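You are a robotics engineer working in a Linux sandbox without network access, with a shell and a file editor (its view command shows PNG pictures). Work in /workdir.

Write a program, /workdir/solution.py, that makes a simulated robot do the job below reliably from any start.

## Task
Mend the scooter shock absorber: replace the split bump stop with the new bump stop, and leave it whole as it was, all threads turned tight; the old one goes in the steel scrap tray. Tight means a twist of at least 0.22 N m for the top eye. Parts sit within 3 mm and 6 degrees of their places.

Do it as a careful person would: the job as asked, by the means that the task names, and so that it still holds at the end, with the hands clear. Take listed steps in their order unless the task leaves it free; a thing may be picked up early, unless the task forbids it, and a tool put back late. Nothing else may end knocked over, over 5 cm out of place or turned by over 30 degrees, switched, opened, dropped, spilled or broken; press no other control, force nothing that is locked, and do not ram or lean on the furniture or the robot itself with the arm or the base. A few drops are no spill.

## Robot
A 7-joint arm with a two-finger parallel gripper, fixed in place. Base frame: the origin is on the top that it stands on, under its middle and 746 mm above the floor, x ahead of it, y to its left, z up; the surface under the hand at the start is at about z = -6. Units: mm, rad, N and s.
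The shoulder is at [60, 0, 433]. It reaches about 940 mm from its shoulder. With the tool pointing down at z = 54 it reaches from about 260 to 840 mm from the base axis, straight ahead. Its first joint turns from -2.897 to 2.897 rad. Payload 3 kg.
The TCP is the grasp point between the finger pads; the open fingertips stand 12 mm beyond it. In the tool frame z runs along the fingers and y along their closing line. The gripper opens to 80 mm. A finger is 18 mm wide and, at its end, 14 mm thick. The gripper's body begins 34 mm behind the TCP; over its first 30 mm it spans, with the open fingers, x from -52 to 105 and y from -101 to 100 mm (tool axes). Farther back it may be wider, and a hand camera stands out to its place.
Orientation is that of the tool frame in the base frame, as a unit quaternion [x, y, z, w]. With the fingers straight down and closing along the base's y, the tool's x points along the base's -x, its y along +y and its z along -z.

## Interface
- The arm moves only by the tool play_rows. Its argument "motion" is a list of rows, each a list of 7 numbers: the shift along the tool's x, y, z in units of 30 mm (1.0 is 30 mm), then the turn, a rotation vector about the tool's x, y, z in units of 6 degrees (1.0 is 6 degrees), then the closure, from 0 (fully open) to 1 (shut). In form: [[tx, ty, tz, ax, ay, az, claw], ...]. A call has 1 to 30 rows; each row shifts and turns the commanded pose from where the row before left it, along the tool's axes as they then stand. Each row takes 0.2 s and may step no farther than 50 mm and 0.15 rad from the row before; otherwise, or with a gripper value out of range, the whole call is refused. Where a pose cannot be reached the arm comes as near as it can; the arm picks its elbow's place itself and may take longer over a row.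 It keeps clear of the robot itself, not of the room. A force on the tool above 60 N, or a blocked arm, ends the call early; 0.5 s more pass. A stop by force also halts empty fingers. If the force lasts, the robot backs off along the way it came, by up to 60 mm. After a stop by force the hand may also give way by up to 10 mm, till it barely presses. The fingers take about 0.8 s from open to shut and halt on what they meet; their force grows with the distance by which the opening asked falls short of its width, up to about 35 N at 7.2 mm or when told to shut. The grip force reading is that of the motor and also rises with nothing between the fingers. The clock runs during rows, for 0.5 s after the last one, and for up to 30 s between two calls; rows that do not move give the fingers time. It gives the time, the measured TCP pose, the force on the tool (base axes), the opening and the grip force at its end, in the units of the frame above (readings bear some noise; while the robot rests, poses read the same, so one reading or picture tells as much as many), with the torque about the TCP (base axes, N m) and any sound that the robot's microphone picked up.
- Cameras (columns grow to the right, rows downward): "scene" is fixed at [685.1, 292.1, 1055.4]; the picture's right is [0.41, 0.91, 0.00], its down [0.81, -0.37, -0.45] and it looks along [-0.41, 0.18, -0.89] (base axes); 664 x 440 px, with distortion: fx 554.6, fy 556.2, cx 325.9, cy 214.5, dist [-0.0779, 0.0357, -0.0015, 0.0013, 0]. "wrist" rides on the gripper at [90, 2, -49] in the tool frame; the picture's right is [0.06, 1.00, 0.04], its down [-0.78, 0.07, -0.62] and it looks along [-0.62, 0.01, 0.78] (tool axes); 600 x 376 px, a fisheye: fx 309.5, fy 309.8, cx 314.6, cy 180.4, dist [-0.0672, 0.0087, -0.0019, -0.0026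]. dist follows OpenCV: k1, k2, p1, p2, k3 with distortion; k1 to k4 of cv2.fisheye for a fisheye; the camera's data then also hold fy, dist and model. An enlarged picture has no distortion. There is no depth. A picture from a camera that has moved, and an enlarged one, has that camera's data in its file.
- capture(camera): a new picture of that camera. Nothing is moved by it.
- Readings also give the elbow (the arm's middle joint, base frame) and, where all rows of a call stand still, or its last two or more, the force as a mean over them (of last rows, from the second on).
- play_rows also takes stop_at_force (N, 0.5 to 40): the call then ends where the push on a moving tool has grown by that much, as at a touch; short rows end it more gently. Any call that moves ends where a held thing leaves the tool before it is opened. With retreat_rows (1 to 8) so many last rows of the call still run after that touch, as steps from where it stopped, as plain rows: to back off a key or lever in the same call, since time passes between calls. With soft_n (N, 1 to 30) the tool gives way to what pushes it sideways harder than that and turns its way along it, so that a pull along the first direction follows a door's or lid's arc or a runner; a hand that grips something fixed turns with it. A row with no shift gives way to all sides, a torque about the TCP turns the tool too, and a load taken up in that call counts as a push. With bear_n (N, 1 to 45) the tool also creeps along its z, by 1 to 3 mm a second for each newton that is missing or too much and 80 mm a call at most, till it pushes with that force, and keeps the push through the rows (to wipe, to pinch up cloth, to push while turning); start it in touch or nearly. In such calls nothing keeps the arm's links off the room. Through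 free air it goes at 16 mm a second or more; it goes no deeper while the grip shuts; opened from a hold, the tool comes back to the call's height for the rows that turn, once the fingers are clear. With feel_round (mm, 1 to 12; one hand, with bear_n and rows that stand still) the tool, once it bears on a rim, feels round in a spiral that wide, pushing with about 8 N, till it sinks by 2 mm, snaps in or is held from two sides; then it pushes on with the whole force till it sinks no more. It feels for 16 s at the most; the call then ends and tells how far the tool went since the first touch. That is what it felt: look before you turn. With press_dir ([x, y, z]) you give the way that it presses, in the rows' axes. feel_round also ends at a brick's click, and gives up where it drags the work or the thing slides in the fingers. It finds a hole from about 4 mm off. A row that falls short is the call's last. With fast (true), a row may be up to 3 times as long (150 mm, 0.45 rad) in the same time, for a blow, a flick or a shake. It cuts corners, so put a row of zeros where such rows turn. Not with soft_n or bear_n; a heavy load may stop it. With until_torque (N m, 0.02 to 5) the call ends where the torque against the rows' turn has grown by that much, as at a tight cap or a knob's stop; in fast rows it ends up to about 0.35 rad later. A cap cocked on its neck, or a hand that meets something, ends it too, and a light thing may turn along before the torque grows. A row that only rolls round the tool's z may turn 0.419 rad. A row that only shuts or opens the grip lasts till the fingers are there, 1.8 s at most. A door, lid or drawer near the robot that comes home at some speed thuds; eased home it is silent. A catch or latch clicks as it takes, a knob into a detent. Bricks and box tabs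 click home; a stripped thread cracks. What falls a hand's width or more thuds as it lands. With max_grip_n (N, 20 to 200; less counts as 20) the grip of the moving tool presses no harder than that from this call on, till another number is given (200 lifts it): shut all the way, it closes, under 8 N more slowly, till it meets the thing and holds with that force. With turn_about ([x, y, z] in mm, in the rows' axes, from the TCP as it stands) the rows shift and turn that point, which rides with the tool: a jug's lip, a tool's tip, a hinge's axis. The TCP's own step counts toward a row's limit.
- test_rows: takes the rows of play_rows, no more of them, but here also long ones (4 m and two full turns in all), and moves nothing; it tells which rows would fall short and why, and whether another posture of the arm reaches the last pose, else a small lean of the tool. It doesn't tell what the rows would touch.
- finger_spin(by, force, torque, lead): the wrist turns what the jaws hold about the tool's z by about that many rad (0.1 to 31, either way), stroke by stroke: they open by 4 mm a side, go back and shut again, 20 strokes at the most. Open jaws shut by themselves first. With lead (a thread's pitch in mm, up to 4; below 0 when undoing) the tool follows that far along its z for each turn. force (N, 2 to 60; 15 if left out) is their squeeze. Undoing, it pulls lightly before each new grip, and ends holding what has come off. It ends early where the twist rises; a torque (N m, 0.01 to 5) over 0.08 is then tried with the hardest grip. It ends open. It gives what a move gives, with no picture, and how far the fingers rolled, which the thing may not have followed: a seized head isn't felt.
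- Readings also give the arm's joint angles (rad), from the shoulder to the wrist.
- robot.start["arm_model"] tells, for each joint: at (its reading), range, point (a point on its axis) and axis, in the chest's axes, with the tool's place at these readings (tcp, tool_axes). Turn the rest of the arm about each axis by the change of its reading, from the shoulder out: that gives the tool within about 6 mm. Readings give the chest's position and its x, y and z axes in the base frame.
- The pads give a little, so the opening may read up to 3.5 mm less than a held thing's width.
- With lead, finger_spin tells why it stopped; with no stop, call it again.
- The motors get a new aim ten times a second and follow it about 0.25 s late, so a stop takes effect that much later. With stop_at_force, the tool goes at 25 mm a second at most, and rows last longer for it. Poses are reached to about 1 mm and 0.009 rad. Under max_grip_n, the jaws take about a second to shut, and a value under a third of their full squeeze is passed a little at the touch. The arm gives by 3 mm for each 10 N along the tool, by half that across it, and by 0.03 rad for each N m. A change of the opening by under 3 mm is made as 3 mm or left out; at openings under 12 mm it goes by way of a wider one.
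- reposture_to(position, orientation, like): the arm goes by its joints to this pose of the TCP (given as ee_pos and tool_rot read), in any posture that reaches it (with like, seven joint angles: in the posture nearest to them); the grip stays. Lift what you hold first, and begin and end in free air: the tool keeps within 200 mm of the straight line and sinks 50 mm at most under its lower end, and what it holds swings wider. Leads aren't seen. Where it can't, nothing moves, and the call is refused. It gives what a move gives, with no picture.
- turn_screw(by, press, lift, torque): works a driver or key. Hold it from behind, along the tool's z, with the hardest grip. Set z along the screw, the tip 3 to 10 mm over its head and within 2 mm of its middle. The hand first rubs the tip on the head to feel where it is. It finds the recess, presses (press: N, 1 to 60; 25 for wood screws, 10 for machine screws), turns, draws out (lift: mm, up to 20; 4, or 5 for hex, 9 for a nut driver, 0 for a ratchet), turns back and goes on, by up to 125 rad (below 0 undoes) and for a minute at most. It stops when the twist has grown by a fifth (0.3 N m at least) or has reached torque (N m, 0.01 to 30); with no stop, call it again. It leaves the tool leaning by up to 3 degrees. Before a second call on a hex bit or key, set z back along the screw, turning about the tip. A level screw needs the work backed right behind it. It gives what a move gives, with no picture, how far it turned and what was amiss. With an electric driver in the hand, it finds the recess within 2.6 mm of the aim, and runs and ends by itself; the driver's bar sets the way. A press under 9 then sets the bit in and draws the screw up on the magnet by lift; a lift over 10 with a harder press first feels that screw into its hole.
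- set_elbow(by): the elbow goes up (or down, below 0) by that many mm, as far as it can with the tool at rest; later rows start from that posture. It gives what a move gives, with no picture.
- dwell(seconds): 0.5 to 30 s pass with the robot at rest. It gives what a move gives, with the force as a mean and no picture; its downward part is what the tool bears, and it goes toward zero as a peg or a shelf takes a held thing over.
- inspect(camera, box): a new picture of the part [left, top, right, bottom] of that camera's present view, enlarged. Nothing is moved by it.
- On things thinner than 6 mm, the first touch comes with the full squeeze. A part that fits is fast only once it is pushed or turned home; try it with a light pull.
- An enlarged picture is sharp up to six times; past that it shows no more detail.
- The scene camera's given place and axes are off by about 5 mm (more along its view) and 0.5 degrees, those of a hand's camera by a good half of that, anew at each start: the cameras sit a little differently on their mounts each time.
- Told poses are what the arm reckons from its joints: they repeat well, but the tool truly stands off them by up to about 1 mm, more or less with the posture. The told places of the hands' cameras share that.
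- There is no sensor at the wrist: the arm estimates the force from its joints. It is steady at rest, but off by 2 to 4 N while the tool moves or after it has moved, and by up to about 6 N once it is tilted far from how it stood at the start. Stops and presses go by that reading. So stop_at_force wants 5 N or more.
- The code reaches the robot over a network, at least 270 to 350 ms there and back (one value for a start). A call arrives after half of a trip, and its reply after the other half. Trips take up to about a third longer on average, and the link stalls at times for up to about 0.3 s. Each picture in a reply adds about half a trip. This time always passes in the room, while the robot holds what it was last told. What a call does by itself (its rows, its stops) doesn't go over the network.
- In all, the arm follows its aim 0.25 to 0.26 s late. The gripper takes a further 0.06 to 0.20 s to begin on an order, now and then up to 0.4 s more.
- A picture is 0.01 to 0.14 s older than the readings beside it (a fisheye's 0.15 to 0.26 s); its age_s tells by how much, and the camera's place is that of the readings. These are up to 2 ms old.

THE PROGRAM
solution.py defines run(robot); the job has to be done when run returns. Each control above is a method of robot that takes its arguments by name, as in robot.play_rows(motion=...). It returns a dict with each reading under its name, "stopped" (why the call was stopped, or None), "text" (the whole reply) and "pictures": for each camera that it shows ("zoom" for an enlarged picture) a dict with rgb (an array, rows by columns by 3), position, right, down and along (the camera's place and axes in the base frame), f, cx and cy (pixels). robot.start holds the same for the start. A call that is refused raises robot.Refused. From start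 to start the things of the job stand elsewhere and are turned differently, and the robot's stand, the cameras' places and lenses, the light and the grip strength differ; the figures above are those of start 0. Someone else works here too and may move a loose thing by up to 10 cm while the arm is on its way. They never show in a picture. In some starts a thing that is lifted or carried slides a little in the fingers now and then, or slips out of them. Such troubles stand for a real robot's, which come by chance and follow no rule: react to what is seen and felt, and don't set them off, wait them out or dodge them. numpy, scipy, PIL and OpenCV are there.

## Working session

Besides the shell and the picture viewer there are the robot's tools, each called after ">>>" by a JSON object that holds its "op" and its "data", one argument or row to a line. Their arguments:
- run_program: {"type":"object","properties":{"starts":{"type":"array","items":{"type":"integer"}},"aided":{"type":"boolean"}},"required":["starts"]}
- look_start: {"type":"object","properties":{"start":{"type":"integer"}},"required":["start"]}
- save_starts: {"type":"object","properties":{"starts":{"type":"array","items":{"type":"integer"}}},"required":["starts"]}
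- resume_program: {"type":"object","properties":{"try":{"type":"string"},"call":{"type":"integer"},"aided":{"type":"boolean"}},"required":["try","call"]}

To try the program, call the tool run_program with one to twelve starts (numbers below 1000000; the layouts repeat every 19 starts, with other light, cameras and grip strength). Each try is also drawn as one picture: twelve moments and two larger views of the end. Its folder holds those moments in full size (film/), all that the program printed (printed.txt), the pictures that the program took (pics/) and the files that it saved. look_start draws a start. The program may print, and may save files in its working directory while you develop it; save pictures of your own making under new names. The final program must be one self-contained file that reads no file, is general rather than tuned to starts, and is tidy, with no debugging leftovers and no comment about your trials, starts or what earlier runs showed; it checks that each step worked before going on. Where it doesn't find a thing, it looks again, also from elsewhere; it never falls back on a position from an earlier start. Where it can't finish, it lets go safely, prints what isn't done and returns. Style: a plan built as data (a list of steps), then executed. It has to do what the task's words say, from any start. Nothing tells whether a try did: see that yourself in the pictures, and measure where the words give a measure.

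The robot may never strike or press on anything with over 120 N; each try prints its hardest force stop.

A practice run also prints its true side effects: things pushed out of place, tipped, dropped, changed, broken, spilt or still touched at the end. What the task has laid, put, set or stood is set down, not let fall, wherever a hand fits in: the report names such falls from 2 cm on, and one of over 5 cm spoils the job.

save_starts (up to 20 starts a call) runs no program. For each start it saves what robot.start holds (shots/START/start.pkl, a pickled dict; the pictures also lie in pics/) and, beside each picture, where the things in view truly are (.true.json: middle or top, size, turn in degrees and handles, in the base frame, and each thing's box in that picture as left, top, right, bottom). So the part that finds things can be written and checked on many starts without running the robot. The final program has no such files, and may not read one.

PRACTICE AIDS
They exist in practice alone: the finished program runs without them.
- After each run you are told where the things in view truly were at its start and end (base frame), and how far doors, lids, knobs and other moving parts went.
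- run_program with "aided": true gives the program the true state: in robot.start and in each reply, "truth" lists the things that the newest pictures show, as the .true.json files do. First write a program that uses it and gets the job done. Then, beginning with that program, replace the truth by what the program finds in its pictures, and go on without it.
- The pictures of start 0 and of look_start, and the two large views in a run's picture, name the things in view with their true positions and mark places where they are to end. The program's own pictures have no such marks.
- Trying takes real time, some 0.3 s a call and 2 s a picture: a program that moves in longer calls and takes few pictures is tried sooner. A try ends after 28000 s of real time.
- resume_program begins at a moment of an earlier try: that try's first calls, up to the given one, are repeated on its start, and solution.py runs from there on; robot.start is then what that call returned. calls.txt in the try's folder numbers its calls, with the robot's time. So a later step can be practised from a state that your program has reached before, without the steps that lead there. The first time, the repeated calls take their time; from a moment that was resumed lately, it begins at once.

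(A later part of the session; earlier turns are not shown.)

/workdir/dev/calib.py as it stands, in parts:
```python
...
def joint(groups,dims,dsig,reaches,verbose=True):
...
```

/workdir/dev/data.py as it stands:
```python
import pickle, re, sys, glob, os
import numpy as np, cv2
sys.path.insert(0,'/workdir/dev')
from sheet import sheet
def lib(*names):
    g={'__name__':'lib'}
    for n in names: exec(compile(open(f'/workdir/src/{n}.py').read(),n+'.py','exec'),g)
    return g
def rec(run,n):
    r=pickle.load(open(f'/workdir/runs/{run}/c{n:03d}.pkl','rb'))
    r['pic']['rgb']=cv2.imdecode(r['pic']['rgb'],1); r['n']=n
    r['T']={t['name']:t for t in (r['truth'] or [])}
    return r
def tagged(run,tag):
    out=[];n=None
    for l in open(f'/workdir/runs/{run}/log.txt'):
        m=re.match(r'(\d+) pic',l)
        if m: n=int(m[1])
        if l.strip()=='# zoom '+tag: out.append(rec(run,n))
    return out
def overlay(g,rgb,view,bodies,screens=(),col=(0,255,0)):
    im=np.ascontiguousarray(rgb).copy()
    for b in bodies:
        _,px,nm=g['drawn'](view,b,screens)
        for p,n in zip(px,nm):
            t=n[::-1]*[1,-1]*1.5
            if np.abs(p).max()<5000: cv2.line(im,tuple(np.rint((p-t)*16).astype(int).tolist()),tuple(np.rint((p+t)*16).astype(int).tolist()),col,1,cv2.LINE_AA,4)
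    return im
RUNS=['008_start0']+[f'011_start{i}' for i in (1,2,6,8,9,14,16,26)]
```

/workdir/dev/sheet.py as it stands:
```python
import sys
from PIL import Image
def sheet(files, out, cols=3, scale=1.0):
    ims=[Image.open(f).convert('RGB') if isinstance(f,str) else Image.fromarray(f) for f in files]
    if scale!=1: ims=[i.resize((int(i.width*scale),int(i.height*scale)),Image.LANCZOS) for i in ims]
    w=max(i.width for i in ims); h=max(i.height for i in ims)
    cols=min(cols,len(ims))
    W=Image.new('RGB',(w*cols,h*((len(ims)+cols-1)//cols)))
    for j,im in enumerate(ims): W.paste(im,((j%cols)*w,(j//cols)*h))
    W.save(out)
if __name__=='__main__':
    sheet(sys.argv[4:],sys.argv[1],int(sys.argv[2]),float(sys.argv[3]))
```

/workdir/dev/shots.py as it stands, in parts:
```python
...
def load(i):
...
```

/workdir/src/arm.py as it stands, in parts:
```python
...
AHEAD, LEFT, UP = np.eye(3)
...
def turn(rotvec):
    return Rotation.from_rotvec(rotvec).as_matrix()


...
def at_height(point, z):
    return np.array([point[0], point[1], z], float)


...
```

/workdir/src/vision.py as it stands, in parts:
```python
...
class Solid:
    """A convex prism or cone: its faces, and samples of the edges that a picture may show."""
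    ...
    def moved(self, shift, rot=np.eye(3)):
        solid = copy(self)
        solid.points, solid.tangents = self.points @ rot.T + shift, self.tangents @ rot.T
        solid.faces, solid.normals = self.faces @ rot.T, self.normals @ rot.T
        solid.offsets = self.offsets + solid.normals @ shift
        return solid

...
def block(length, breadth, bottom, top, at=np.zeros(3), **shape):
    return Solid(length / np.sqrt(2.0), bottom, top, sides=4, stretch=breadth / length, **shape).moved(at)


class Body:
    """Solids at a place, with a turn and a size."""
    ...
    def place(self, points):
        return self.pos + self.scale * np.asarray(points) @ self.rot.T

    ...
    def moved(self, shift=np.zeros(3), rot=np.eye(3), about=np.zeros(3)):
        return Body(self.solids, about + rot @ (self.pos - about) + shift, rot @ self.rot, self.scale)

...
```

>>> {"op": "run_program", "data": {
  "starts": [0,1,2,3,4,8,14,16],
  "aided": true
}}

```text
start 0: the program ran to its end; ended at 75 s after 41 calls; force stops 0; side effects: none; picture: runs/012_start0/film.png
truly, at the start (base frame, mm): spring seat middle [219.0, 372.0, 61.0], turned 49.0 degrees; new bump stop middle [250.0, 476.0, 3.0], turned 123.0 degrees; dust sleeve middle [219.0, 372.0, 101.0], turned 49.0 degrees; coil spring middle [219.0, 372.0, 106.0], turned 49.0 degrees; top plate middle [219.0, 372.0, 151.0], turned 49.0 degrees; top eye middle [219.0, 372.0, 181.0], turned 49.0 degrees; scrap top [381.0, 664.0, -3.0], turned 31.0 degrees
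truly, at the end (base frame, mm): spring seat middle [219.0, 372.0, 61.0], turned 49.0 degrees; new bump stop middle [250.0, 476.0, 3.0], turned 123.0 degrees; coil spring middle [219.0, 372.0, 106.0], turned 49.0 degrees; top plate middle [219.0, 372.0, 151.0], turned 49.0 degrees; top eye middle [219.0, 372.0, 181.0], turned 49.0 degrees; scrap top [381.0, 664.0, -3.0], turned 31.0 degrees; leaflet middle [80.0, 530.0, 132.0], turned 47.0 degrees; steel scrap tray middle [381.0, 664.0, 6.0], turned 31.0 degrees
unscrew the top eye: the hand has no room or no reach there
unscrew the top eye: the hand has no room or no reach there
unscrew the top eye: the hand has no room or no reach there
unscrew the top eye: the hand has no room or no reach there
Not done: unscrew the top eye; take off the top plate; take off the coil spring; take off the dust sleeve; take off the stop ring; put the split bump stop in the scrap tray; fit the new bump stop; fit the stop ring; fit the dust sleeve; fit the coil spring; fit the top plate; screw the top eye on tight

start 1: the program ran to its end; ended at 874 s after 496 calls; force stops 0; side effects: none; picture: runs/012_start1/film.png
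truly, at the start (base frame, mm): spring seat middle [259.0, 435.0, 66.0], turned 40.0 degrees; new bump stop middle [359.0, 384.0, 8.0], turned 151.0 degrees; dust sleeve middle [259.0, 435.0, 107.0], turned 40.0 degrees; coil spring middle [259.0, 435.0, 111.0], turned 40.0 degrees; top plate middle [259.0, 435.0, 157.0], turned 40.0 degrees; top eye middle [259.0, 435.0, 188.0], turned 79.0 degrees; scrap top [382.0, 715.0, 2.0], turned 38.0 degrees
truly, at the end (base frame, mm): spring seat middle [259.0, 435.0, 66.0], turned 40.0 degrees; new bump stop middle [259.0, 434.0, 117.0], turned 131.0 degrees; steel stop ring middle [259.0, 435.0, 132.0], turned 105.0 degrees; dust sleeve middle [259.0, 435.0, 107.0], turned 48.0 degrees; coil spring middle [240.0, 292.0, 38.0], turned 34.0 degrees; top plate middle [372.0, 526.0, 5.0], turned 48.0 degrees; top eye middle [137.0, 364.0, 23.0], turned -106.0 degrees; split bump stop middle [380.0, 720.0, 12.0], turned 66.0 degrees; scrap top [382.0, 715.0, 2.0], turned 38.0 degrees; steel scrap tray middle [382.0, 715.0, 10.0], turned 38.0 degrees; leaflet middle [34.0, 516.0, 127.0], turned 53.0 degrees
take off the top plate: the hand has no room or no reach there
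take off the stop ring: the part slipped out of the fingers
fit the coil spring: the coil spring does not stay where it is
fit the coil spring: the coil spring does not stay where it is
fit the coil spring: the coil spring does not stay where it is
fit the coil spring: the coil spring does not stay where it is
Not done: fit the coil spring; fit the top plate; screw the top eye on tight

start 2: the program ran to its end; ended at 1209 s after 616 calls; force stops 0; side effects: none; picture: runs/012_start2/film.png
truly, at the start (base frame, mm): spring seat middle [175.0, 371.0, 56.0], turned 41.0 degrees; new bump stop middle [276.0, 514.0, 1.0], turned 111.0 degrees; dust sleeve middle [175.0, 371.0, 94.0], turned 41.0 degrees; coil spring middle [175.0, 371.0, 97.0], turned 41.0 degrees; top plate middle [175.0, 371.0, 140.0], turned 41.0 degrees; top eye middle [175.0, 371.0, 169.0], turned -79.0 degrees; scrap top [320.0, 384.0, -3.0], turned 63.0 degrees
truly, at the end (base frame, mm): spring seat middle [175.0, 371.0, 56.0], turned 41.0 degrees; dust sleeve middle [175.0, 371.0, 94.0], turned 44.0 degrees; coil spring middle [175.0, 370.0, 97.0], turned 38.0 degrees; top plate middle [176.0, 371.0, 140.0], turned 31.0 degrees; top eye middle [148.0, 42.0, 7.0], turned -109.0 degrees; split bump stop middle [322.0, 394.0, 5.0], turned 100.0 degrees; scrap top [320.0, 384.0, -3.0], turned 63.0 degrees; leaflet middle [29.0, 490.0, 122.0], turned 42.0 degrees; steel scrap tray middle [320.0, 384.0, 5.0], turned 63.0 degrees
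screw the top eye on tight: the jaws missed the top eye
screw the top eye on tight: the top eye does not go onto the rod
screw the top eye on tight: the hand has no room or no reach there
screw the top eye on tight: the hand has no room or no reach there
Not done: screw the top eye on tight

start 3: the program ran to its end; ended at 1233 s after 690 calls; force stops 1, the hardest at 80 N; side effects: sh eye is still touched; picture: runs/012_start3/film.png
truly, at the start (base frame, mm): spring seat middle [175.0, 408.0, 56.0], turned 48.0 degrees; new bump stop middle [317.0, 335.0, -1.0], turned 29.0 degrees; dust sleeve middle [175.0, 408.0, 96.0], turned 48.0 degrees; coil spring middle [175.0, 408.0, 100.0], turned 48.0 degrees; top plate middle [175.0, 408.0, 144.0], turned 48.0 degrees; top eye middle [175.0, 408.0, 173.0], turned 48.0 degrees; scrap top [358.0, 527.0, -6.0], turned -50.0 degrees
truly, at the end (base frame, mm): spring seat middle [175.0, 408.0, 56.0], turned 48.0 degrees; dust sleeve middle [175.0, 409.0, 96.0], turned 45.0 degrees; coil spring middle [175.0, 410.0, 100.0], turned 51.0 degrees; top plate middle [175.0, 408.0, 144.0], turned 46.0 degrees; top eye middle [175.0, 408.0, 178.0], turned -118.0 degrees; split bump stop middle [361.0, 534.0, 3.0], turned 65.0 degrees; scrap top [358.0, 527.0, -6.0], turned -50.0 degrees; steel scrap tray middle [358.0, 527.0, 2.0], turned -50.0 degrees; leaflet middle [-2.0, 637.0, 125.0], turned 53.0 degrees
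take off the top plate: the hand has no room or no reach there
take off the top plate: the hand has no room or no reach there
The shock absorber is mended.

start 4: the program ran to its end; ended at 968 s after 511 calls; force stops 0; side effects: none; picture: runs/012_start4/film.png
truly, at the start (base frame, mm): spring seat middle [283.0, 281.0, 59.0], turned 40.0 degrees; new bump stop middle [335.0, 391.0, 1.0], turned -155.0 degrees; coil spring middle [283.0, 281.0, 103.0], turned 40.0 degrees; top plate middle [283.0, 281.0, 148.0], turned 40.0 degrees; top eye middle [283.0, 281.0, 177.0], turned 40.0 degrees; scrap top [508.0, 321.0, -4.0], turned 104.0 degrees; leaflet middle [89.0, 494.0, 128.0], turned 26.0 degrees
truly, at the end (base frame, mm): spring seat middle [283.0, 281.0, 59.0], turned 40.0 degrees; coil spring middle [283.0, 282.0, 103.0], turned 34.0 degrees; top plate middle [284.0, 281.0, 148.0], turned 35.0 degrees; top eye middle [283.0, 281.0, 177.0], turned 40.0 degrees; split bump stop middle [514.0, 324.0, 5.0], turned 48.0 degrees; scrap top [508.0, 321.0, -4.0], turned 104.0 degrees; leaflet middle [89.0, 494.0, 128.0], turned 26.0 degrees; steel scrap tray middle [508.0, 321.0, 4.0], turned 104.0 degrees
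The shock absorber is mended.

start 8: the program ran to its end; ended at 885 s after 469 calls; force stops 0; side effects: none; picture: runs/012_start8/film.png
truly, at the start (base frame, mm): spring seat middle [262.0, 387.0, 58.0], turned 50.0 degrees; new bump stop middle [426.0, 481.0, 6.0], turned -125.0 degrees; dust sleeve middle [262.0, 387.0, 94.0], turned 50.0 degrees; coil spring middle [262.0, 387.0, 98.0], turned 50.0 degrees; top plate middle [262.0, 387.0, 138.0], turned 50.0 degrees; top eye middle [262.0, 387.0, 165.0], turned 50.0 degrees; scrap top [493.0, 593.0, 1.0], turned -64.0 degrees; leaflet middle [146.0, 604.0, 127.0], turned 59.0 degrees; steel scrap tray middle [493.0, 593.0, 9.0], turned -64.0 degrees
truly, at the end (base frame, mm): spring seat middle [262.0, 387.0, 58.0], turned 45.0 degrees; dust sleeve middle [262.0, 387.0, 94.0], turned -13.0 degrees; coil spring middle [261.0, 387.0, 98.0], turned -161.0 degrees; top plate middle [262.0, 387.0, 138.0], turned 175.0 degrees; top eye middle [124.0, 234.0, 8.0], turned 141.0 degrees; split bump stop middle [495.0, 599.0, 10.0], turned 118.0 degrees; scrap top [493.0, 594.0, 1.0], turned -64.0 degrees
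screw the top eye on tight: the jaws missed the top eye
screw the top eye on tight: the hand has no room or no reach there
screw the top eye on tight: the hand has no room or no reach there
screw the top eye on tight: the hand has no room or no reach there
Not done: screw the top eye on tight

start 14: the program ran to its end; ended at 98 s after 53 calls; force stops 0; side effects: none; picture: runs/012_start14/film.png
truly, at the start (base frame, mm): spring seat middle [240.0, 497.0, 61.0], turned 49.0 degrees; new bump stop middle [482.0, 552.0, 1.0], turned -89.0 degrees; dust sleeve middle [240.0, 497.0, 103.0], turned 49.0 degrees; coil spring middle [240.0, 497.0, 107.0], turned 49.0 degrees; top plate middle [240.0, 497.0, 154.0], turned 49.0 degrees; top eye middle [240.0, 497.0, 185.0], turned 49.0 degrees; scrap top [366.0, 648.0, -5.0], turned -180.0 degrees; fork oil bottle cap middle [-368.0, 355.0, 154.0], turned 8.0 degrees; fork oil bottle middle [-368.0, 355.0, 76.0], turned 8.0 degrees
truly, at the end (base frame, mm): spring seat middle [240.0, 497.0, 61.0], turned 49.0 degrees; new bump stop middle [482.0, 552.0, 1.0], turned -89.0 degrees; dust sleeve middle [240.0, 497.0, 103.0], turned 49.0 degrees; coil spring middle [240.0, 497.0, 107.0], turned 49.0 degrees; top plate middle [240.0, 497.0, 154.0], turned 49.0 degrees; top eye middle [240.0, 497.0, 185.0], turned 49.0 degrees; scrap top [366.0, 648.0, -5.0], turned -180.0 degrees; leaflet middle [130.0, 704.0, 123.0], turned 47.0 degrees; steel scrap tray middle [366.0, 648.0, 3.0], turned -180.0 degrees
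unscrew the top eye: the hand met something on its way down
unscrew the top eye: the hand met something on its way down
unscrew the top eye: the hand met something on its way down
unscrew the top eye: the hand met something on its way down
Not done: unscrew the top eye; take off the top plate; take off the coil spring; take off the dust sleeve; take off the stop ring; put the split bump stop in the scrap tray; fit the new bump stop; fit the stop ring; fit the dust sleeve; fit the coil spring; fit the top plate; screw the top eye on tight

start 16: the program ran to its end; ended at 627 s after 304 calls; force stops 0; side effects: sh bump was dropped, not set down; picture: runs/012_start16/film.png
truly, at the start (base frame, mm): spring seat middle [394.0, 87.0, 62.0], turned -2.0 degrees; new bump stop middle [454.0, 8.0, 4.0], turned -28.0 degrees; dust sleeve middle [394.0, 87.0, 102.0], turned -2.0 degrees; coil spring middle [394.0, 87.0, 106.0], turned -2.0 degrees; top plate middle [394.0, 87.0, 151.0], turned -2.0 degrees; top eye middle [394.0, 87.0, 183.0], turned 25.0 degrees; scrap top [545.0, -40.0, -2.0], turned -133.0 degrees
truly, at the end (base frame, mm): spring seat middle [394.0, 87.0, 62.0], turned -2.0 degrees; new bump stop middle [319.0, 32.0, 6.0], turned -120.0 degrees; steel stop ring middle [629.0, 71.0, 0.0], turned -46.0 degrees; dust sleeve middle [612.0, 163.0, 30.0], turned -2.0 degrees; coil spring middle [394.0, -101.0, 34.0], turned -31.0 degrees; top plate middle [529.0, 202.0, 0.0], turned 27.0 degrees; top eye middle [538.0, 111.0, 18.0], turned -135.0 degrees; split bump stop middle [552.0, -39.0, 7.0], turned -17.0 degrees; scrap top [545.0, -40.0, -2.0], turned -133.0 degrees; steel scrap tray middle [545.0, -40.0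, 6.0], turned -133.0 degrees
take off the coil spring: the coil spring was not made out in the fingers
fit the new bump stop: the new bump stop does not go onto the rod
fit the new bump stop: the hand has no room or no reach there
fit the new bump stop: the hand has no room or no reach there
fit the new bump stop: the hand has no room or no reach there
Not done: fit the new bump stop; fit the stop ring; fit the dust sleeve; fit the coil spring; fit the top plate; screw the top eye on tight
```

```bash
cd /workdir && for r in 0 1 2 3 4 8 14 16; do grep -h "SURVEY" runs/012_start$r/log.txt | cut -c12-; done; sed -n '1,60p' runs/012_start0/log.txt | grep -v " pic " | cut -c1-170 | head -42
```

```text
 tip [218.4,371.6,173.1] level -4.8 scale 1.0297 yaw 48.8 tilt [0.0005,-0.0006] mount [-1.444,-1.191,7.256,-0.003,-0.001,-0.002]
 err xy [-0.6,-0.4] level 1.2 plate -0.0 yaw 49.0 leaflet [129.0,253.0,-118.0] -77.0
 tip [258.9,434.8,179.8] level 0.5 scale 1.0379 yaw 39.6 tilt [-0.0,-0.0013] mount [-0.185,-0.002,-1.604,-0.002,-0.004,-0.001]
 err xy [-0.1,-0.2] level 1.5 plate 0.5 yaw 40.0 leaflet [-1.0,160.0,-7.0] 1.0
 tip [175.3,372.0,161.1] level -6.9 scale 0.9727 yaw 41.1 tilt [-0.0004,0.0008] mount [-2.194,-3.22,3.194,0.005,0.003,0.002]
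 err xy [0.3,1.0] level 0.1 plate 0.7 yaw 41.0 leaflet [-141.0,237.0,-110.0] 74.0
 tip [175.0,408.0,165.8] level -8.8 scale 1.0104 yaw 49.0 tilt [0.0005,0.0008] mount [-1.458,-0.879,3.562,0.001,-0.001,0.003]
 err xy [0.0,0.0] level 1.2 plate 0.1 yaw 48.0 leaflet [-2.0,168.0,-5.0] -1.0
 tip [283.3,280.7,169.7] level -7.0 scale 1.0228 yaw 40.9 tilt [0.0008,-0.0013] mount [0.616,-1.455,-2.889,-0.001,-0.0,0.0]
 err xy [0.3,-0.3] level 1.0 plate 0.2 yaw 40.0 leaflet [-89.0,244.0,-109.0] 84.0
 tip [262.1,387.6,157.7] level -1.7 scale 0.9223 yaw 50.4 tilt [-0.001,-0.0] mount [-0.383,-3.288,-3.069,0.001,0.002,0.0]
 err xy [0.1,0.6] level 0.3 plate -0.2 yaw 50.0 leaflet [78.0,228.0,-98.0] -93.0
 tip [239.9,497.9,177.3] level -6.4 scale 1.063 yaw 49.3 tilt [-0.0003,-0.0007] mount [-2.082,-2.513,6.267,0.001,-0.004,-0.002]
 err xy [-0.1,0.9] level 2.6 plate 0.4 yaw 49.0 leaflet [-10.0,163.0,-5.0] -1.0
 tip [393.4,87.0,174.1] level -4.7 scale 1.0347 yaw 179.3 tilt [0.0024,-0.0012] mount [-0.468,-4.065,2.199,0.0,-0.001,-0.0]
 err xy [-0.6,-0.0] level 1.3 plate 0.8 yaw -2.0 leaflet [1.0,176.0,-6.0] 2.0
   # STEP survey the absorber and the table call 0 free_run None
1 [16] t=5 p=[288.2,498.7,400.5] y=-114.7 tl=28.8 F=[0.1,0.6,0.2] Tz=0.17 w=79.9 g=0 
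3 [9] t=8 p=[292.2,265.9,399.9] y=-114.7 tl=28.8 F=[-0.2,1.0,0.7] Tz=0.02 w=79.9 g=0 
5 [13] t=12 p=[226.4,362.0,400.3] y=159.4 tl=28.6 F=[-0.4,1.7,0.6] Tz=0.29 w=79.9 g=0 
7 [6] t=15 p=[214.6,372.4,350.0] y=161.4 tl=0.3 F=[-0.3,0.2,1.4] Tz=0.3 w=79.9 g=0 
9 [5] t=18 p=[214.0,372.2,258.0] y=161.4 tl=0.2 F=[-0.4,0.2,0.3] Tz=0.25 w=79.9 g=0 
11 [13] t=23 p=[214.7,372.2,257.9] y=-112.6 tl=0.0 F=[0.0,-0.7,0.8] Tz=0.08 w=79.9 g=0 
13 [14] t=27 p=[214.0,372.4,258.1] y=-23.5 tl=0.1 F=[-0.7,0.3,-0.5] Tz=0.21 w=79.9 g=0 
15 [14] t=31 p=[214.4,372.4,258.7] y=65.0 tl=0.1 F=[0.4,0.5,0.8] Tz=0.17 w=79.9 g=0 
17 [14] t=35 p=[214.3,371.9,350.6] y=-23.9 tl=0.1 F=[0.2,1.0,-0.2] Tz=-0.11 w=79.9 g=0 
19 [15] t=41 p=[218.5,371.4,235.6] y=-132.1 tl=0.3 F=[-1.1,1.3,-0.1] Tz=0.43 w=0.0 g=18 
20 [17] stop_at_force=5 t=44 p=[218.4,372.0,217.1] y=-132.0 tl=0.3 F=[-1.2,0.8,1.3] Tz=0.37 w=0.0 g=18 stopped in row 12: touch
21 [2] t=46 p=[218.4,371.8,232.4] y=-132.0 tl=0.3 F=[-1.6,1.4,-0.7] Tz=-0.13 w=0.0 g=17 
   # SURVEY tip [218.4,371.6,173.1] level -4.8 scale 1.0297 yaw 48.8 tilt [0.0005,-0.0006] mount [-1.444,-1.191,7.256,-0.003,-0.001,-0.002]
   # SURVEY err xy [-0.6,-0.4] level 1.2 plate -0.0 yaw 49.0 leaflet [129.0,253.0,-118.0] -77.0
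   # STEP find the scrap tray and the new bump stop call 21 free_run None
   # > take_stock scrap tray new bump stop
22 [14] t=51 p=[277.9,509.2,399.8] y=-113.3 tl=28.6 F=[-0.7,1.9,0.9] Tz=0.02 w=79.9 g=0 
   # TABLE scrap tray err [0.1,-2.6,0.6] yaw 30.7 tilt 0.0 (0.92, 1.0) true [381,664,6] yaw 31 tilt 0
   # TABLE new bump stop err [-0.5,-0.2,1.5] yaw 0.4 tilt 0.0 (1.0, 0.84) true [250,476,3] yaw 123 tilt 0
   # STEP unscrew the top eye call 25 free_run None
26 [15] t=57 p=[218.2,371.9,236.9] y=-113.3 tl=0.3 F=[-1.1,1.1,0.4] Tz=0.16 w=79.9 g=0 
   # ROD[0.0,0.1,0.2] top eye err [-0.6,-0.2,0.2] yaw 48.4 tilt 0.0 (0.94, 0.91) true [219,372,181] yaw 49 tilt 0
   # > take top eye
   # FAILED in choose the hand has no room or no reach there
   # STEPFAIL unscrew the top eye the hand has no room or no reach there
   # > recover
28 [1] t=59 p=[218.2,371.9,236.9] y=-113.3 tl=0.3 F=[-1.1,1.1,0.4] Tz=0.15 w=79.9 g=0 
29 [3] t=60 p=[218.3,371.9,269.5] y=-113.3 tl=0.3 F=[-1.9,0.5,0.8] Tz=0.14 w=79.9 g=0 
   # STEP unscrew the top eye call 29 free_run None
30 [3] t=62 p=[218.0,371.9,237.0] y=-113.3 tl=0.3 F=[-0.3,0.5,-0.1] Tz=0.36 w=79.9 g=0 
   # ROD[-0.0,0.2,0.1] top eye err [-0.6,-0.1,0.0] yaw 48.4 tilt 0.0 (0.93, 0.91) true [219,372,181] yaw 49 tilt 0
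   # > take top eye
   # FAILED in choose the hand has no room or no reach there
   # STEPFAIL unscrew the top eye the hand has no room or no reach there
   # > recover
32 [1] t=64 p=[218.0,371.8,237.0] y=-113.3 tl=0.3 F=[-0.3,0.5,-0.1] Tz=0.36 w=79.9 g=0 
33 [3] t=66 p=[218.3,371.9,270.0] y=-113.3 tl=0.3 F=[-0.4,0.3,1.4] Tz=0.13 w=79.9 g=0 
   # STEP unscrew the top eye call 33 free_run None
34 [3] t=67 p=[217.9,371.3,237.1] y=-113.3 tl=0.3 F=[-0.5,0.6,1.7] Tz=0.45 w=79.9 g=0 
   # ROD[-0.0,0.2,0.1] top eye err [-0.6,-0.2,0.1] yaw 48.4 tilt 0.0 (0.94, 0.9) true [219,372,181] yaw 49 tilt 0
   # > take top eye
```

```bash
cd /workdir/dev && cat >> data.py <<'E'
def pics(run):
    return sorted(int(f[-7:-4]) if f[-8]=='c' else int(f[-8:-4]) for f in glob.glob(f'/workdir/runs/{run}/c*.pkl'))
def stream(run,name):
    out=[]
    with open(f'/workdir/runs/{run}/{name}.pk','rb') as f:
        while True:
            try: out.append(pickle.load(f))
            except EOFError: return out
ALL=('arm','vision','things','bench','mechanic')
def runs(prefix): return sorted(os.path.basename(p) for p in glob.glob(f'/workdir/runs/{prefix}_*'))
E
cat > t3.py <<'E'
from calib import *
SIDE=turn([np.pi/2,0,0])
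def bodies(d,x):
    R=turn(UP*x[3]); s=x[4]; tilt=turn([x[13],x[14],0]); R=tilt@R
    base=Body([block(d['bl'],d['bb'],d['b0'],d['bh'],flanks=False),block(d['tl'],d['tb'],d['b0'],d['th'],flanks=False)],x[:3],R,s)
    plate=Body([Solid(d['pr'],d['p0'],d['p1'])],x[:3],R,s)
    eye=Body([Solid(d['hr'],d['h0'],d['hh'],sides=6),Solid(d['er'],-d['ew'],d['ew']).moved(UP*d['ez'],SIDE),Solid(d['br'],-d['bw'],d['bw'],flanks=False).moved(UP*d['ez'],SIDE)],plate.place(UP*(157+x[6])),tilt@turn(UP*x[5]),s)
    spring=Body([Solid(25,45,60),Solid(22,60,146)],x[:3],R,s)
    return [(base,[spring,plate,eye]),(plate,[eye]),(eye,[])]
dims=dict(bl=80,bb=70,b0=0,bh=5,tl=125,tb=24,th=2,pr=24.05,p0=145.5,p1=154,hr=12.5,h0=0,hh=14.7,er=15,ew=9.1,ez=31.8,br=8.35,bw=10)
groups=[]
for run in runs(sys.argv[1]):
    rs=[rec(run,n) for n in pics(run)[:9]]; T={}
    for r in rs: T.update(r['T'])
    st=pickle.load(open(sorted(glob.glob(f'/workdir/runs/{run}/state*.pk'))[0],'rb'))
    tb=T['new bump stop']['foot_top_z'][0]; s=(T['top plate']['foot_top_z'][1]+T['top plate']['foot_top_z'][0]-2*tb)/(157+145.5)
    loose=(T['top eye']['yaw']-T['top plate']['yaw'])%360/360*1.25
    x=np.r_[at_height(st['base'][0],tb),np.radians(T['top plate']['yaw']),s,np.radians(T['top eye']['yaw']),loose,np.zeros(8)]
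    G=dict(run=run,views=[r['pic'] for r in rs[3:]],bodies=bodies,mount=lambda x:x[7:13],x=x,x0=x.copy(),sig=np.array([2,2,.1,.02,.0006,.02,.05,3,3,4,.006,.006,.006,.002,.002]))
    G['x'][7:13]=st['mount']; groups.append(G)
dims=joint(groups,dims,dict(p0=0,h0=0,bh=4,th=3,b0=3),(2,1.5,1,1,.7,.5,.5,.4))
np.set_printoptions(precision=3,suppress=True,linewidth=200)
for G in groups: print(G['run'],G['x']-G['x0'])
E
python3 t3.py 012; python3 - <<'E'
import sys; sys.path.insert(0,'/workdir/dev')
from data import *
for run in runs('012')+RUNS:
    T={}
    for n in pics(run)[:4]: T.update(rec(run,n)['T'])
    l=T['leaflet']; a=np.radians(l['yaw']); d=np.array(T['top eye']['centre'])-l['centre']; print(run[9:],round(d[0]*np.cos(a)+d[1]*np.sin(a)),round(-d[0]*np.sin(a)+d[1]*np.cos(a)+l['size'][1]/2),end=' | ')
E
```

```text
median res mm 0.125 bl=79.85±0.06 bb=70.14±0.06 b0=1.93±0.19 bh=4.49±0.19 tl=124.07±0.07 tb=23.86±0.09 th=1.66±0.19 pr=23.98±0.02 p1=153.85±0.07 hr=12.41±0.02 hh=14.73±0.07 er=14.93±0.02 ew=9.08±0.01 ez=31.71±0.06 br=8.30±0.02 bw=9.99±0.02
012_start0 [-0.021  0.013  0.005 -0.008 -0.    -0.009 -0.032 -1.762 -1.231  6.517 -0.004  0.001 -0.004  0.     0.001]
012_start1 [-0.06   0.072 -0.007 -0.009 -0.    -0.014  0.114 -0.4   -0.358 -1.906 -0.003 -0.003 -0.003  0.002  0.   ]
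012_start14 [ 0.163  0.05   0.007 -0.004 -0.001 -0.004 -0.055 -2.218 -2.95   5.225 -0.001 -0.003 -0.003  0.001  0.   ]
012_start16 [-0.023 -0.214  0.002  0.001  0.     0.003  0.118 -0.508 -4.593  2.678 -0.    -0.001  0.    -0.     0.002]
012_start2 [-0.017 -0.036  0.004  0.006  0.001  0.004 -0.014 -2.033 -3.265  4.302  0.005  0.002  0.003 -0.001 -0.   ]
012_start3 [-0.002 -0.065  0.001  0.003 -0.     0.004 -0.026 -1.428 -1.061  2.797 -0.    -0.002  0.005 -0.001  0.001]
012_start4 [ 0.186 -0.305 -0.005 -0.006  0.    -0.009 -0.029  0.46  -1.678 -2.954 -0.001  0.    -0.    -0.    -0.   ]
012_start8 [-0.101  0.107  0.     0.011  0.     0.004 -0.009 -0.219 -3.256 -3.307  0.     0.001  0.002  0.001 -0.   ]
0 -21 -109 | 1 71 -135 | 14 -76 -126 | 16 100 -188 | 2 29 -92 | 3 -76 -181 | 4 81 -178 | 8 -126 -117 | 0 -21 -109 | 1 71 -135 | 2 29 -92 | 6 -77 -215 | 8 -126 -117 | 9 -16 -130 | 14 -76 -126 | 16 100 -188 | 26 -107 -147 | 
```

```bash
cd /workdir && cat > dev/show.sh <<'E'
#!/bin/bash
# show.sh RUN PATTERN LINES [nth]: log from nth match on, compact
f=/workdir/runs/$1/log.txt; n=$(grep -n -- "$2" $f | sed -n "${4:-1}p" | cut -d: -f1)
tail -n +$n $f | grep -v " pic \|every row" | sed 's/; the commanded.*//; s/ t=[0-9]*//; s/ g=[0-9]* */ /; s/stop_at_force/saf/; s/stopped in row/@/; s/^   //; s/ Tz=/ T/' | cut -c1-${W:-150} | head -$3
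E
chmod +x dev/show.sh; grep -h "HAND\|ROD\|TABLE" runs/012_start4/log.txt | cut -c6-110; dev/show.sh 012_start14 "> take top eye" 9
```

```text
TABLE scrap tray err [0.6,-1.0,0.5] yaw 103.8 tilt 0.0 (0.96, 1.0) true [508,321,4] yaw 104 tilt 0
TABLE new bump stop err [1.0,-0.3,1.2] yaw 1.2 tilt 0.0 (0.91, 0.88) true [335,391,1] yaw -155 tilt 0
ROD[-0.2,-0.1,0.1] top eye err [-0.0,-0.4,0.6] yaw -141.0 tilt 0.2 (0.94, 0.94) true [283,281,177] yaw 40
HAND[0.9,0.0,4.3]8.1 top eye err [-3.8,-2.1,3.3] yaw -150.5 tilt 8.0 (0.87, 0.98) true [407,205,38] yaw -
TABLE top eye err [0.1,-0.5,0.9] yaw 29.0 tilt 0.0 (0.94, 0.98) true [407,206,16] yaw -151 tilt 0
ROD[0.0,-0.0,0.4] top plate err [0.3,-0.2,0.1] yaw 39.6 tilt 0.2 (1.0, 0.9) true [283,281,148] yaw 40 til
HAND[-1.6,0.1,0.4]2.1 top plate err [1.0,0.2,-0.4] yaw 2.9 tilt 2.0 (0.85, 0.99) true [383,113,27] yaw 3 
TABLE top plate err [-0.4,-0.3,0.9] yaw 5.0 tilt 0.0 (1.0, 0.92) true [382,113,-2] yaw 3 tilt 0
ROD[-0.1,-0.4,-0.0] coil spring err [0.1,-0.6,-0.1] yaw 42.0 tilt 0.1 (0.98, 0.88) true [283,281,103] yaw
HAND[-0.2,0.3,0.2]-0.0 coil spring err [0.2,-0.1,0.1] yaw 35.3 tilt 0.5 (0.88, 0.88) true [447,450,59] ya
TABLE coil spring err [-1.1,-0.6,0.9] yaw -2.3 tilt 0.0 (0.88, 0.96) true [447,448,31] yaw 31 tilt 0
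ROD[-0.2,-0.3,0.5] dust sleeve err [-0.1,-0.5,0.3] yaw 41.4 tilt 0.1 (0.96, 1.0) true [283,281,99] yaw 40
HAND[0.2,-0.5,0.3]-0.4 dust sleeve err [-0.2,-0.5,-0.1] yaw 19.6 tilt 0.5 (0.95, 1.0) true [498,189,56] y
TABLE dust sleeve err [-0.6,0.0,0.8] yaw -1.3 tilt 0.0 (0.96, 1.0) true [498,189,27] yaw 18 tilt 0
ROD[-0.3,0.1,-0.2] steel stop ring err [-0.1,-0.2,0.7] yaw 40.8 tilt 0.4 (1.0, 0.97) true [283,281,123] y
HAND[1.2,-0.1,-0.4]-2.4 steel stop ring err [-0.4,-0.5,1.4] yaw 19.2 tilt 2.4 (0.96, 1.0) true [473,97,26
TABLE steel stop ring err [-1.2,-0.7,1.1] yaw 1.8 tilt 0.0 (0.95, 0.98) true [475,98,-3] yaw 19 tilt 0
ROD[0.1,-0.1,-0.8] split bump stop err [0.3,-0.3,-0.2] yaw 41.1 tilt 0.1 (0.8, 0.85) true [283,281,109] y
TABLE scrap tray err [-1.2,-1.0,0.4] yaw 104.0 tilt 0.0 (0.73, 0.99) true [508,321,4] yaw 104 tilt 0
TABLE split bump stop err [1.9,1.9,-2.8] yaw -2.3 tilt 0.0 (0.8, 0.58) true [514,324,5] yaw 48 tilt 0
TABLE new bump stop err [0.1,-0.0,1.2] yaw 1.5 tilt 0.0 (0.94, 0.87) true [335,391,1] yaw -155 tilt 0
HAND[-8.1,0.2,-2.9]26.6 new bump stop err [3.3,1.4,-2.4] yaw 29.0 tilt 26.7 (0.84, 0.86) true [282,281,19
HAND[4.4,0.0,3.6]-20.4 new bump stop err [-0.4,0.4,-2.5] yaw 28.5 tilt 20.2 (0.9, 0.84) true [282,280,205
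ROD[-0.3,0.1,-1.0] new bump stop err [-0.1,-0.2,-0.3] yaw 41.7 tilt 0.6 (0.79, 0.99) true [283,281,109] y
TABLE steel stop ring err [-1.1,-0.8,1.1] yaw 2.2 tilt 0.0 (0.96, 0.97) true [475,98,-3] yaw 19 tilt 0
HAND[0.8,-0.1,0.4]-2.3 steel stop ring err [-0.4,-0.6,0.3] yaw 25.0 tilt 2.3 (0.97, 0.99) true [283,281,1
ROD[-0.3,-0.2,-0.5] steel stop ring err [-0.1,-0.4,0.5] yaw 41.0 tilt 0.5 (1.0, 0.97) true [283,281,123] 
TABLE dust sleeve err [-0.7,0.1,0.8] yaw 0.5 tilt 0.0 (0.97, 1.0) true [498,189,27] yaw 18 tilt 0
HAND[-0.0,-0.1,0.5]-0.4 dust sleeve err [0.2,-0.1,0.6] yaw 29.0 tilt 0.5 (0.93, 1.0) true [284,281,225] y
ROD[0.1,-0.6,0.4] dust sleeve err [0.3,0.3,0.2] yaw 41.8 tilt 0.1 (0.95, 1.0) true [283,280,99] yaw 41 ti
TABLE coil spring err [-1.2,-0.8,0.9] yaw 10.9 tilt 0.0 (0.82, 0.96) true [447,448,31] yaw 31 tilt 0
HAND[-0.8,-0.2,1.1]-0.0 coil spring err [0.1,0.1,-0.3] yaw 12.7 tilt 0.2 (0.91, 0.89) true [285,282,230] 
ROD[-0.3,0.7,0.1] coil spring err [-0.1,-0.3,0.1] yaw 43.2 tilt 0.2 (0.98, 0.89) true [283,282,103] yaw 3
TABLE top plate err [-0.4,-0.5,0.9] yaw 2.9 tilt 0.0 (0.99, 0.92) true [382,113,-2] yaw 3 tilt 0
HAND[-1.2,0.4,1.2]1.1 top plate err [0.2,1.0,0.4] yaw 35.0 tilt 1.1 (0.88, 1.0) true [285,281,196] yaw 36
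ROD[0.4,-0.1,0.4] top plate err [-0.3,-0.4,0.1] yaw 39.8 tilt 0.2 (1.0, 0.94) true [284,281,148] yaw 35 t
TABLE top eye err [-0.2,0.1,0.9] yaw 30.0 tilt 0.0 (0.88, 0.97) true [407,206,16] yaw -151 tilt 0
HAND[-0.9,0.2,0.4]0.3 top eye err [0.5,0.8,0.7] yaw 51.6 tilt 0.4 (0.97, 0.99) true [285,282,214] yaw -12
ROD[-0.1,0.1,5.4] top eye err [0.1,-0.3,0.9] yaw 50.9 tilt 0.4 (0.97, 1.0) true [283,281,182] yaw -129 ti
ROD[-0.1,-0.1,0.2] top eye err [0.2,-0.3,0.7] yaw 100.6 tilt 0.2 (0.99, 0.86) true [283,281,177] yaw -79 
ROD[-0.1,-0.2,0.2] top eye err [0.0,-0.5,0.8] yaw -140.9 tilt 0.2 (0.95, 0.93) true [283,281,177] yaw 40 
# > take top eye
# CHOSE [240.0,497.8,194.1] twist -0.38 lean 0.0 open 47 room 132
29 [8] p=[218.8,500.5,233.8] y=-133.5 tl=1.1 F=[-1.6,-0.6,0.1] T0.01 w=47.1 
30 [7] saf=10 p=[218.5,500.8,222.4] y=-133.5 tl=1.0 F=[-0.8,-1.2,0.1] T-0.11 w=47.1 @ 5: touch
# FAILED in take the hand met something on its way down
# STEPFAIL unscrew the top eye the hand met something on its way down
# > recover
31 [1] p=[218.7,500.7,222.4] y=-133.5 tl=1.1 F=[-0.7,-0.8,-0.1] T-0.09 w=47.1 
32 [4] p=[218.7,499.8,269.8] y=-133.5 tl=1.1 F=[-1.9,-0.9,-0.3] T-0.06 w=47.1 
```

```bash
cd /workdir && grep -v " pic " runs/012_start14/log.txt | sed -n '2,4p;17,24p' | cut -c1-330; echo; dev/show.sh 012_start1 "STEP take off the top plate" 6;  dev/show.sh 012_start1 "STEP fit the coil" 12; grep -h "HAND\|in_hand" runs/012_start{1,2,3,8,16}/log.txt | cut -c6-90 | awk '{print}' | sed 's/ yaw [-0-9.]*//' | sort -k2,4 | cut -c1-75 | paste - - 
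```

```text
1 [19] t=5 p=[272.4,640.2,399.6] y=-111.7 tl=27.8 F=[0.4,-0.8,-1.2] Tz=-0.19 w=80.1 g=0 out of reach,approached as far as the arm can: row 17 (row 17: the arm is stretched; short by 17.0 mm and 0.035 rad)
3 [9] t=8 p=[287.2,407.8,395.9] y=-111.6 tl=27.8 F=[1.8,-2.9,-2.4] Tz=-0.22 w=80.1 g=0 
5 [13] t=12 p=[216.8,501.0,397.5] y=162.0 tl=28.4 F=[-1.5,-1.5,-1.0] Tz=-0.24 w=80.1 g=0 
   # > take_stock scrap tray new bump stop
22 [14] t=52 p=[274.5,636.6,401.8] y=-112.1 tl=27.7 F=[1.1,-2.8,-0.8] Tz=-0.03 w=80.1 g=0 
   # TABLE scrap tray err [-0.9,-0.9,1.9] yaw 0.2 tilt 0.0 (0.94, 1.0) true [366,648,3] yaw -180 tilt 0
   # TABLE new bump stop err [-2.0,0.2,2.2] yaw -0.5 tilt 0.0 (0.9, 0.96) true [482,552,1] yaw -89 tilt 0
   # STEP unscrew the top eye call 25 free_run None
26 [15] t=58 p=[218.8,500.2,242.4] y=-112.2 tl=0.8 F=[-1.1,-1.2,-0.4] Tz=-0.03 w=80.1 g=0 
   # ROD[0.1,0.1,-0.2] top eye err [-0.0,0.9,0.2] yaw 48.6 tilt 0.2 (0.97, 0.98) true [240,497,185] yaw 49 tilt 0
   # > take top eye

# STEP take off the top plate call 84 free_run 14.692319939737267
85 [16] p=[259.7,434.5,221.4] y=-114.7 tl=0.2 F=[-1.3,1.2,2.7] T0.04 w=36.5 
# ROD[-0.0,-0.1,8.2] top plate err [-0.1,-0.2,-3.3] yaw 140.9 tilt 179.8 (0.99, 1.0) true [259,435,157] yaw 40 tilt 0
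# > take top plate
# CHOSE [258.9,434.8,155.0] twist -0.0 lean 1.57 open 70 room 15
88 [28] p=[259.4,434.7,203.5] y=-114.6 tl=89.9 F=[3.1,0.7,0.8] T-0.41 w=69.5 
# STEP fit the coil spring call 288 free_run 14.692319939737267
# > take coil spring
# CHOSE [239.0,293.7,72.8] twist 0.26 lean 0.0 open 66 room 21
290 [12] p=[239.5,295.7,123.8] y=-106.5 tl=0.2 F=[0.4,0.4,1.3] T0.02 w=66.1 
# TABLE coil spring NONE true [240,292,38] yaw 34 tilt 0
# > take_stock coil spring
292 [21] p=[322.3,572.9,399.7] y=-114.8 tl=28.8 F=[1.8,1.7,0.7] T-0.11 w=66.1 
# TABLE scrap tray err [2.2,-0.6,1.9] yaw 38.3 tilt 0.0 (0.92, 1.0) true [382,715,10] yaw 38 tilt 0
# TABLE top eye err [-0.2,1.9,1.8] yaw 74.2 tilt 0.0 (0.88, 0.89) true [137,364,23] yaw -106 tilt 0
# TABLE top plate err [-0.2,0.9,1.5] yaw -2.2 tilt 0.0 (0.9, 1.0) true [372,526,5] yaw 48 tilt 0
# TABLE split bump stop err [1.3,1.3,-2.2] yaw -1.8 tilt 0.0 (0.89, 0.8) true [380,720,12] yaw 66 tilt 0
# TABLE coil spring err [-0.9,2.1,1.9] yaw -3.9 tilt 0.0 (0.93, 0.98) true [240,292,38] yaw 34 tilt 0
HAND[-0.2,0.6,0.1]0.0 coil spring err [-0.4,-0.1,0.2] tilt 0.1 (0.95, 0.86)	HAND[-0.3,-0.4,0.6]0.1 coil spring err [-0.4,1.3,0.4] tilt 0.2 (0.94, 0.88)
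HAND[-0.5,0.1,-0.0]0.2 coil spring err [-0.4,0.5,0.8] tilt 0.1 (0.92, 0.8) 	HAND[-0.5,0.2,0.2]-0.1 coil spring err [-0.2,-0.2,-0.4] tilt 0.2 (0.98, 0.8
HAND[-0.6,-0.4,1.2]-0.1 coil spring err [0.3,0.1,-0.5] tilt 0.7 (0.9, 0.83)	HAND[-0.9,-0.4,-0.2]0.1 coil spring err [2.5,1.5,1.0] tilt 0.2 (0.93, 0.72)
HAND[0.0,-0.2,0.3]0.1 coil spring err [0.1,-0.4,-0.4] tilt 0.2 (0.9, 0.84) 	HAND[-0.2,-0.1,0.4]-0.9 dust sleeve err [0.3,0.1,0.2] tilt 1.2 (0.96, 1.0) 
HAND[-0.3,-0.1,0.9]-0.5 dust sleeve err [-0.4,0.3,-0.2] tilt 0.7 (0.89, 1.0	HAND[-0.3,0.1,0.6]-0.8 dust sleeve err [0.3,-0.2,0.4] tilt 0.8 (0.9, 1.0) t
HAND[-0.3,0.1,1.1]-1.8 dust sleeve err [0.8,2.7,1.1] tilt 1.8 (0.97, 1.0) t	HAND[-0.6,0.2,-0.3]-0.3 dust sleeve err [-0.5,0.9,-0.4] tilt 0.4 (0.94, 1.
HAND[-1.4,0.2,1.6]-0.1 dust sleeve err [-0.2,0.6,0.1] tilt 0.5 (0.89, 1.0) 	HAND[0.1,0.1,0.3]-0.7 dust sleeve err [-0.1,2.2,-0.1] tilt 0.7 (0.97, 1.0) 
HAND[0.3,0.5,0.4]-0.7 dust sleeve err [0.0,0.7,-0.4] tilt 0.6 (0.95, 1.0) t	HAND[0.4,-0.5,0.2]-1.7 dust sleeve err [0.5,-0.2,0.3] tilt 1.6 (0.98, 1.0) 
FAILED in find_in_hand the coil spring was not made out in the fingers	HAND[-1.3,-0.6,1.3]-1.0 new bump stop err [0.0,1.0,0.2] tilt 1.1 (0.73, 0.9
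HAND[-10.5,4.1,8.6]-9.7 new bump stop err [7.4,3.7,-4.3] tilt 9.6 (0.78, 0.	HAND[-2.0,0.5,2.8]-5.1 new bump stop err [1.0,1.8,-1.2] tilt 4.9 (0.75, 0.9
HAND[-5.0,-0.5,2.3]12.4 new bump stop err [0.9,2.9,-2.1] tilt 12.3 (0.74, 0	HAND[-6.2,-1.2,-3.8]11.5 new bump stop err [8.0,2.7,3.0] tilt 11.9 (0.77, 0
HAND[11.2,-2.2,-3.6]-20.5 new bump stop err [-8.1,-4.1,1.6] tilt 20.6 (0.69	HAND[2.5,-2.5,2.6]-21.7 new bump stop err [1.6,3.3,-3.5] tilt 21.7 (0.67, 
HAND[-1.9,0.4,2.2]0.6 steel stop ring err [-0.3,0.5,-0.7] tilt 1.0 (0.96, 1	HAND[0.6,-0.1,-0.7]-2.4 steel stop ring err [-1.1,1.2,0.4] tilt 2.3 (0.99, 
HAND[0.7,1.5,1.5]-11.8 steel stop ring err [-1.9,0.2,-1.9] tilt 11.8 (0.93,	HAND[0.9,0.1,-0.9]-2.7 steel stop ring err [-0.7,-1.2,0.5] tilt 2.5 (0.96, 
HAND[1.0,0.2,-0.1]-2.4 steel stop ring err [-0.2,-1.4,1.2] tilt 2.6 (0.89, 	HAND[1.1,-0.1,-0.5]-2.9 steel stop ring err [-0.1,-1.8,1.5] tilt 2.8 (0.94,
HAND[1.1,0.0,-0.6]-1.9 steel stop ring err [-1.4,0.8,1.4] tilt 2.0 (0.99, 1	HAND[1.5,0.3,-1.5]-2.5 steel stop ring err [1.1,-1.4,0.7] tilt 2.4 (0.89, 1
HAND[1.6,-0.2,-0.6]-2.3 steel stop ring err [-0.4,0.5,1.1] tilt 2.3 (0.98, 	HAND[-0.0,-0.2,-0.2]0.1 top eye err [0.9,1.4,1.2] tilt 37.5 (0.96, 0.78) tr
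HAND[-0.3,-0.2,0.1]0.1 top eye err [0.8,1.4,2.0] tilt 27.3 (0.98, 0.78) tru	HAND[-0.5,-0.2,0.5]-0.2 top eye err [-0.6,1.4,0.6] tilt 0.7 (0.99, 0.98) tr
HAND[-0.7,-0.2,0.3]0.1 top eye err [0.0,0.4,-0.2] tilt 0.3 (0.97, 0.99) tr	HAND[-0.9,-0.1,0.8]0.0 top eye err [-0.2,0.2,0.6] tilt 0.5 (0.94, 0.77) tr
HAND[-1.1,-0.2,6.0]8.8 top eye err [0.4,-2.8,0.8] tilt 8.8 (0.89, 0.67) tru	HAND[0.2,0.2,0.5]-0.1 top eye err [1.2,1.8,1.0] tilt 39.0 (0.97, 0.77) true
HAND[0.6,-0.0,3.7]0.7 top eye err [0.1,-0.5,0.3] tilt 0.7 (0.91, 0.99) tru	HAND[0.6,-0.1,9.3]2.8 top eye err [-1.6,-0.8,1.1] tilt 2.9 (0.92, 1.0) tru
HAND[3.0,-0.5,6.6]4.7 top eye err [-2.6,-1.2,4.6] tilt 4.7 (0.91, 0.99) tru	HAND[3.9,0.5,8.9]0.8 top eye err [-1.6,-3.6,5.3] tilt 0.8 (0.82, 1.0) true 
HAND[-1.1,0.0,1.0]2.3 top plate err [0.4,1.1,-0.9] tilt 2.3 (0.87, 1.0) tru	HAND[-1.2,0.2,1.0]1.8 top plate err [-0.0,1.2,-0.9] tilt 1.9 (0.98, 1.0) tr
HAND[-1.3,-0.5,0.6]2.1 top plate err [-0.4,3.4,0.2] tilt 2.4 (0.92, 1.0) tr	HAND[-1.4,-0.5,0.2]0.7 top plate err [1.5,1.2,0.3] tilt 0.7 (0.86, 1.0) tru
HAND[-1.4,0.3,1.2]1.3 top plate err [0.2,1.1,-0.0] tilt 1.3 (0.89, 1.0) tru	HAND[-1.9,0.4,1.0]2.2 top plate err [-0.6,1.0,-0.4] tilt 2.4 (0.9, 1.0) tru
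HAND[-2.1,0.0,0.8]3.3 top plate err [0.3,2.2,0.4] tilt 3.2 (0.86, 1.0) true	HAND[-2.4,-0.2,0.8]2.7 top plate err [0.6,1.4,-1.8] tilt 2.7 (0.81, 1.0) t
```

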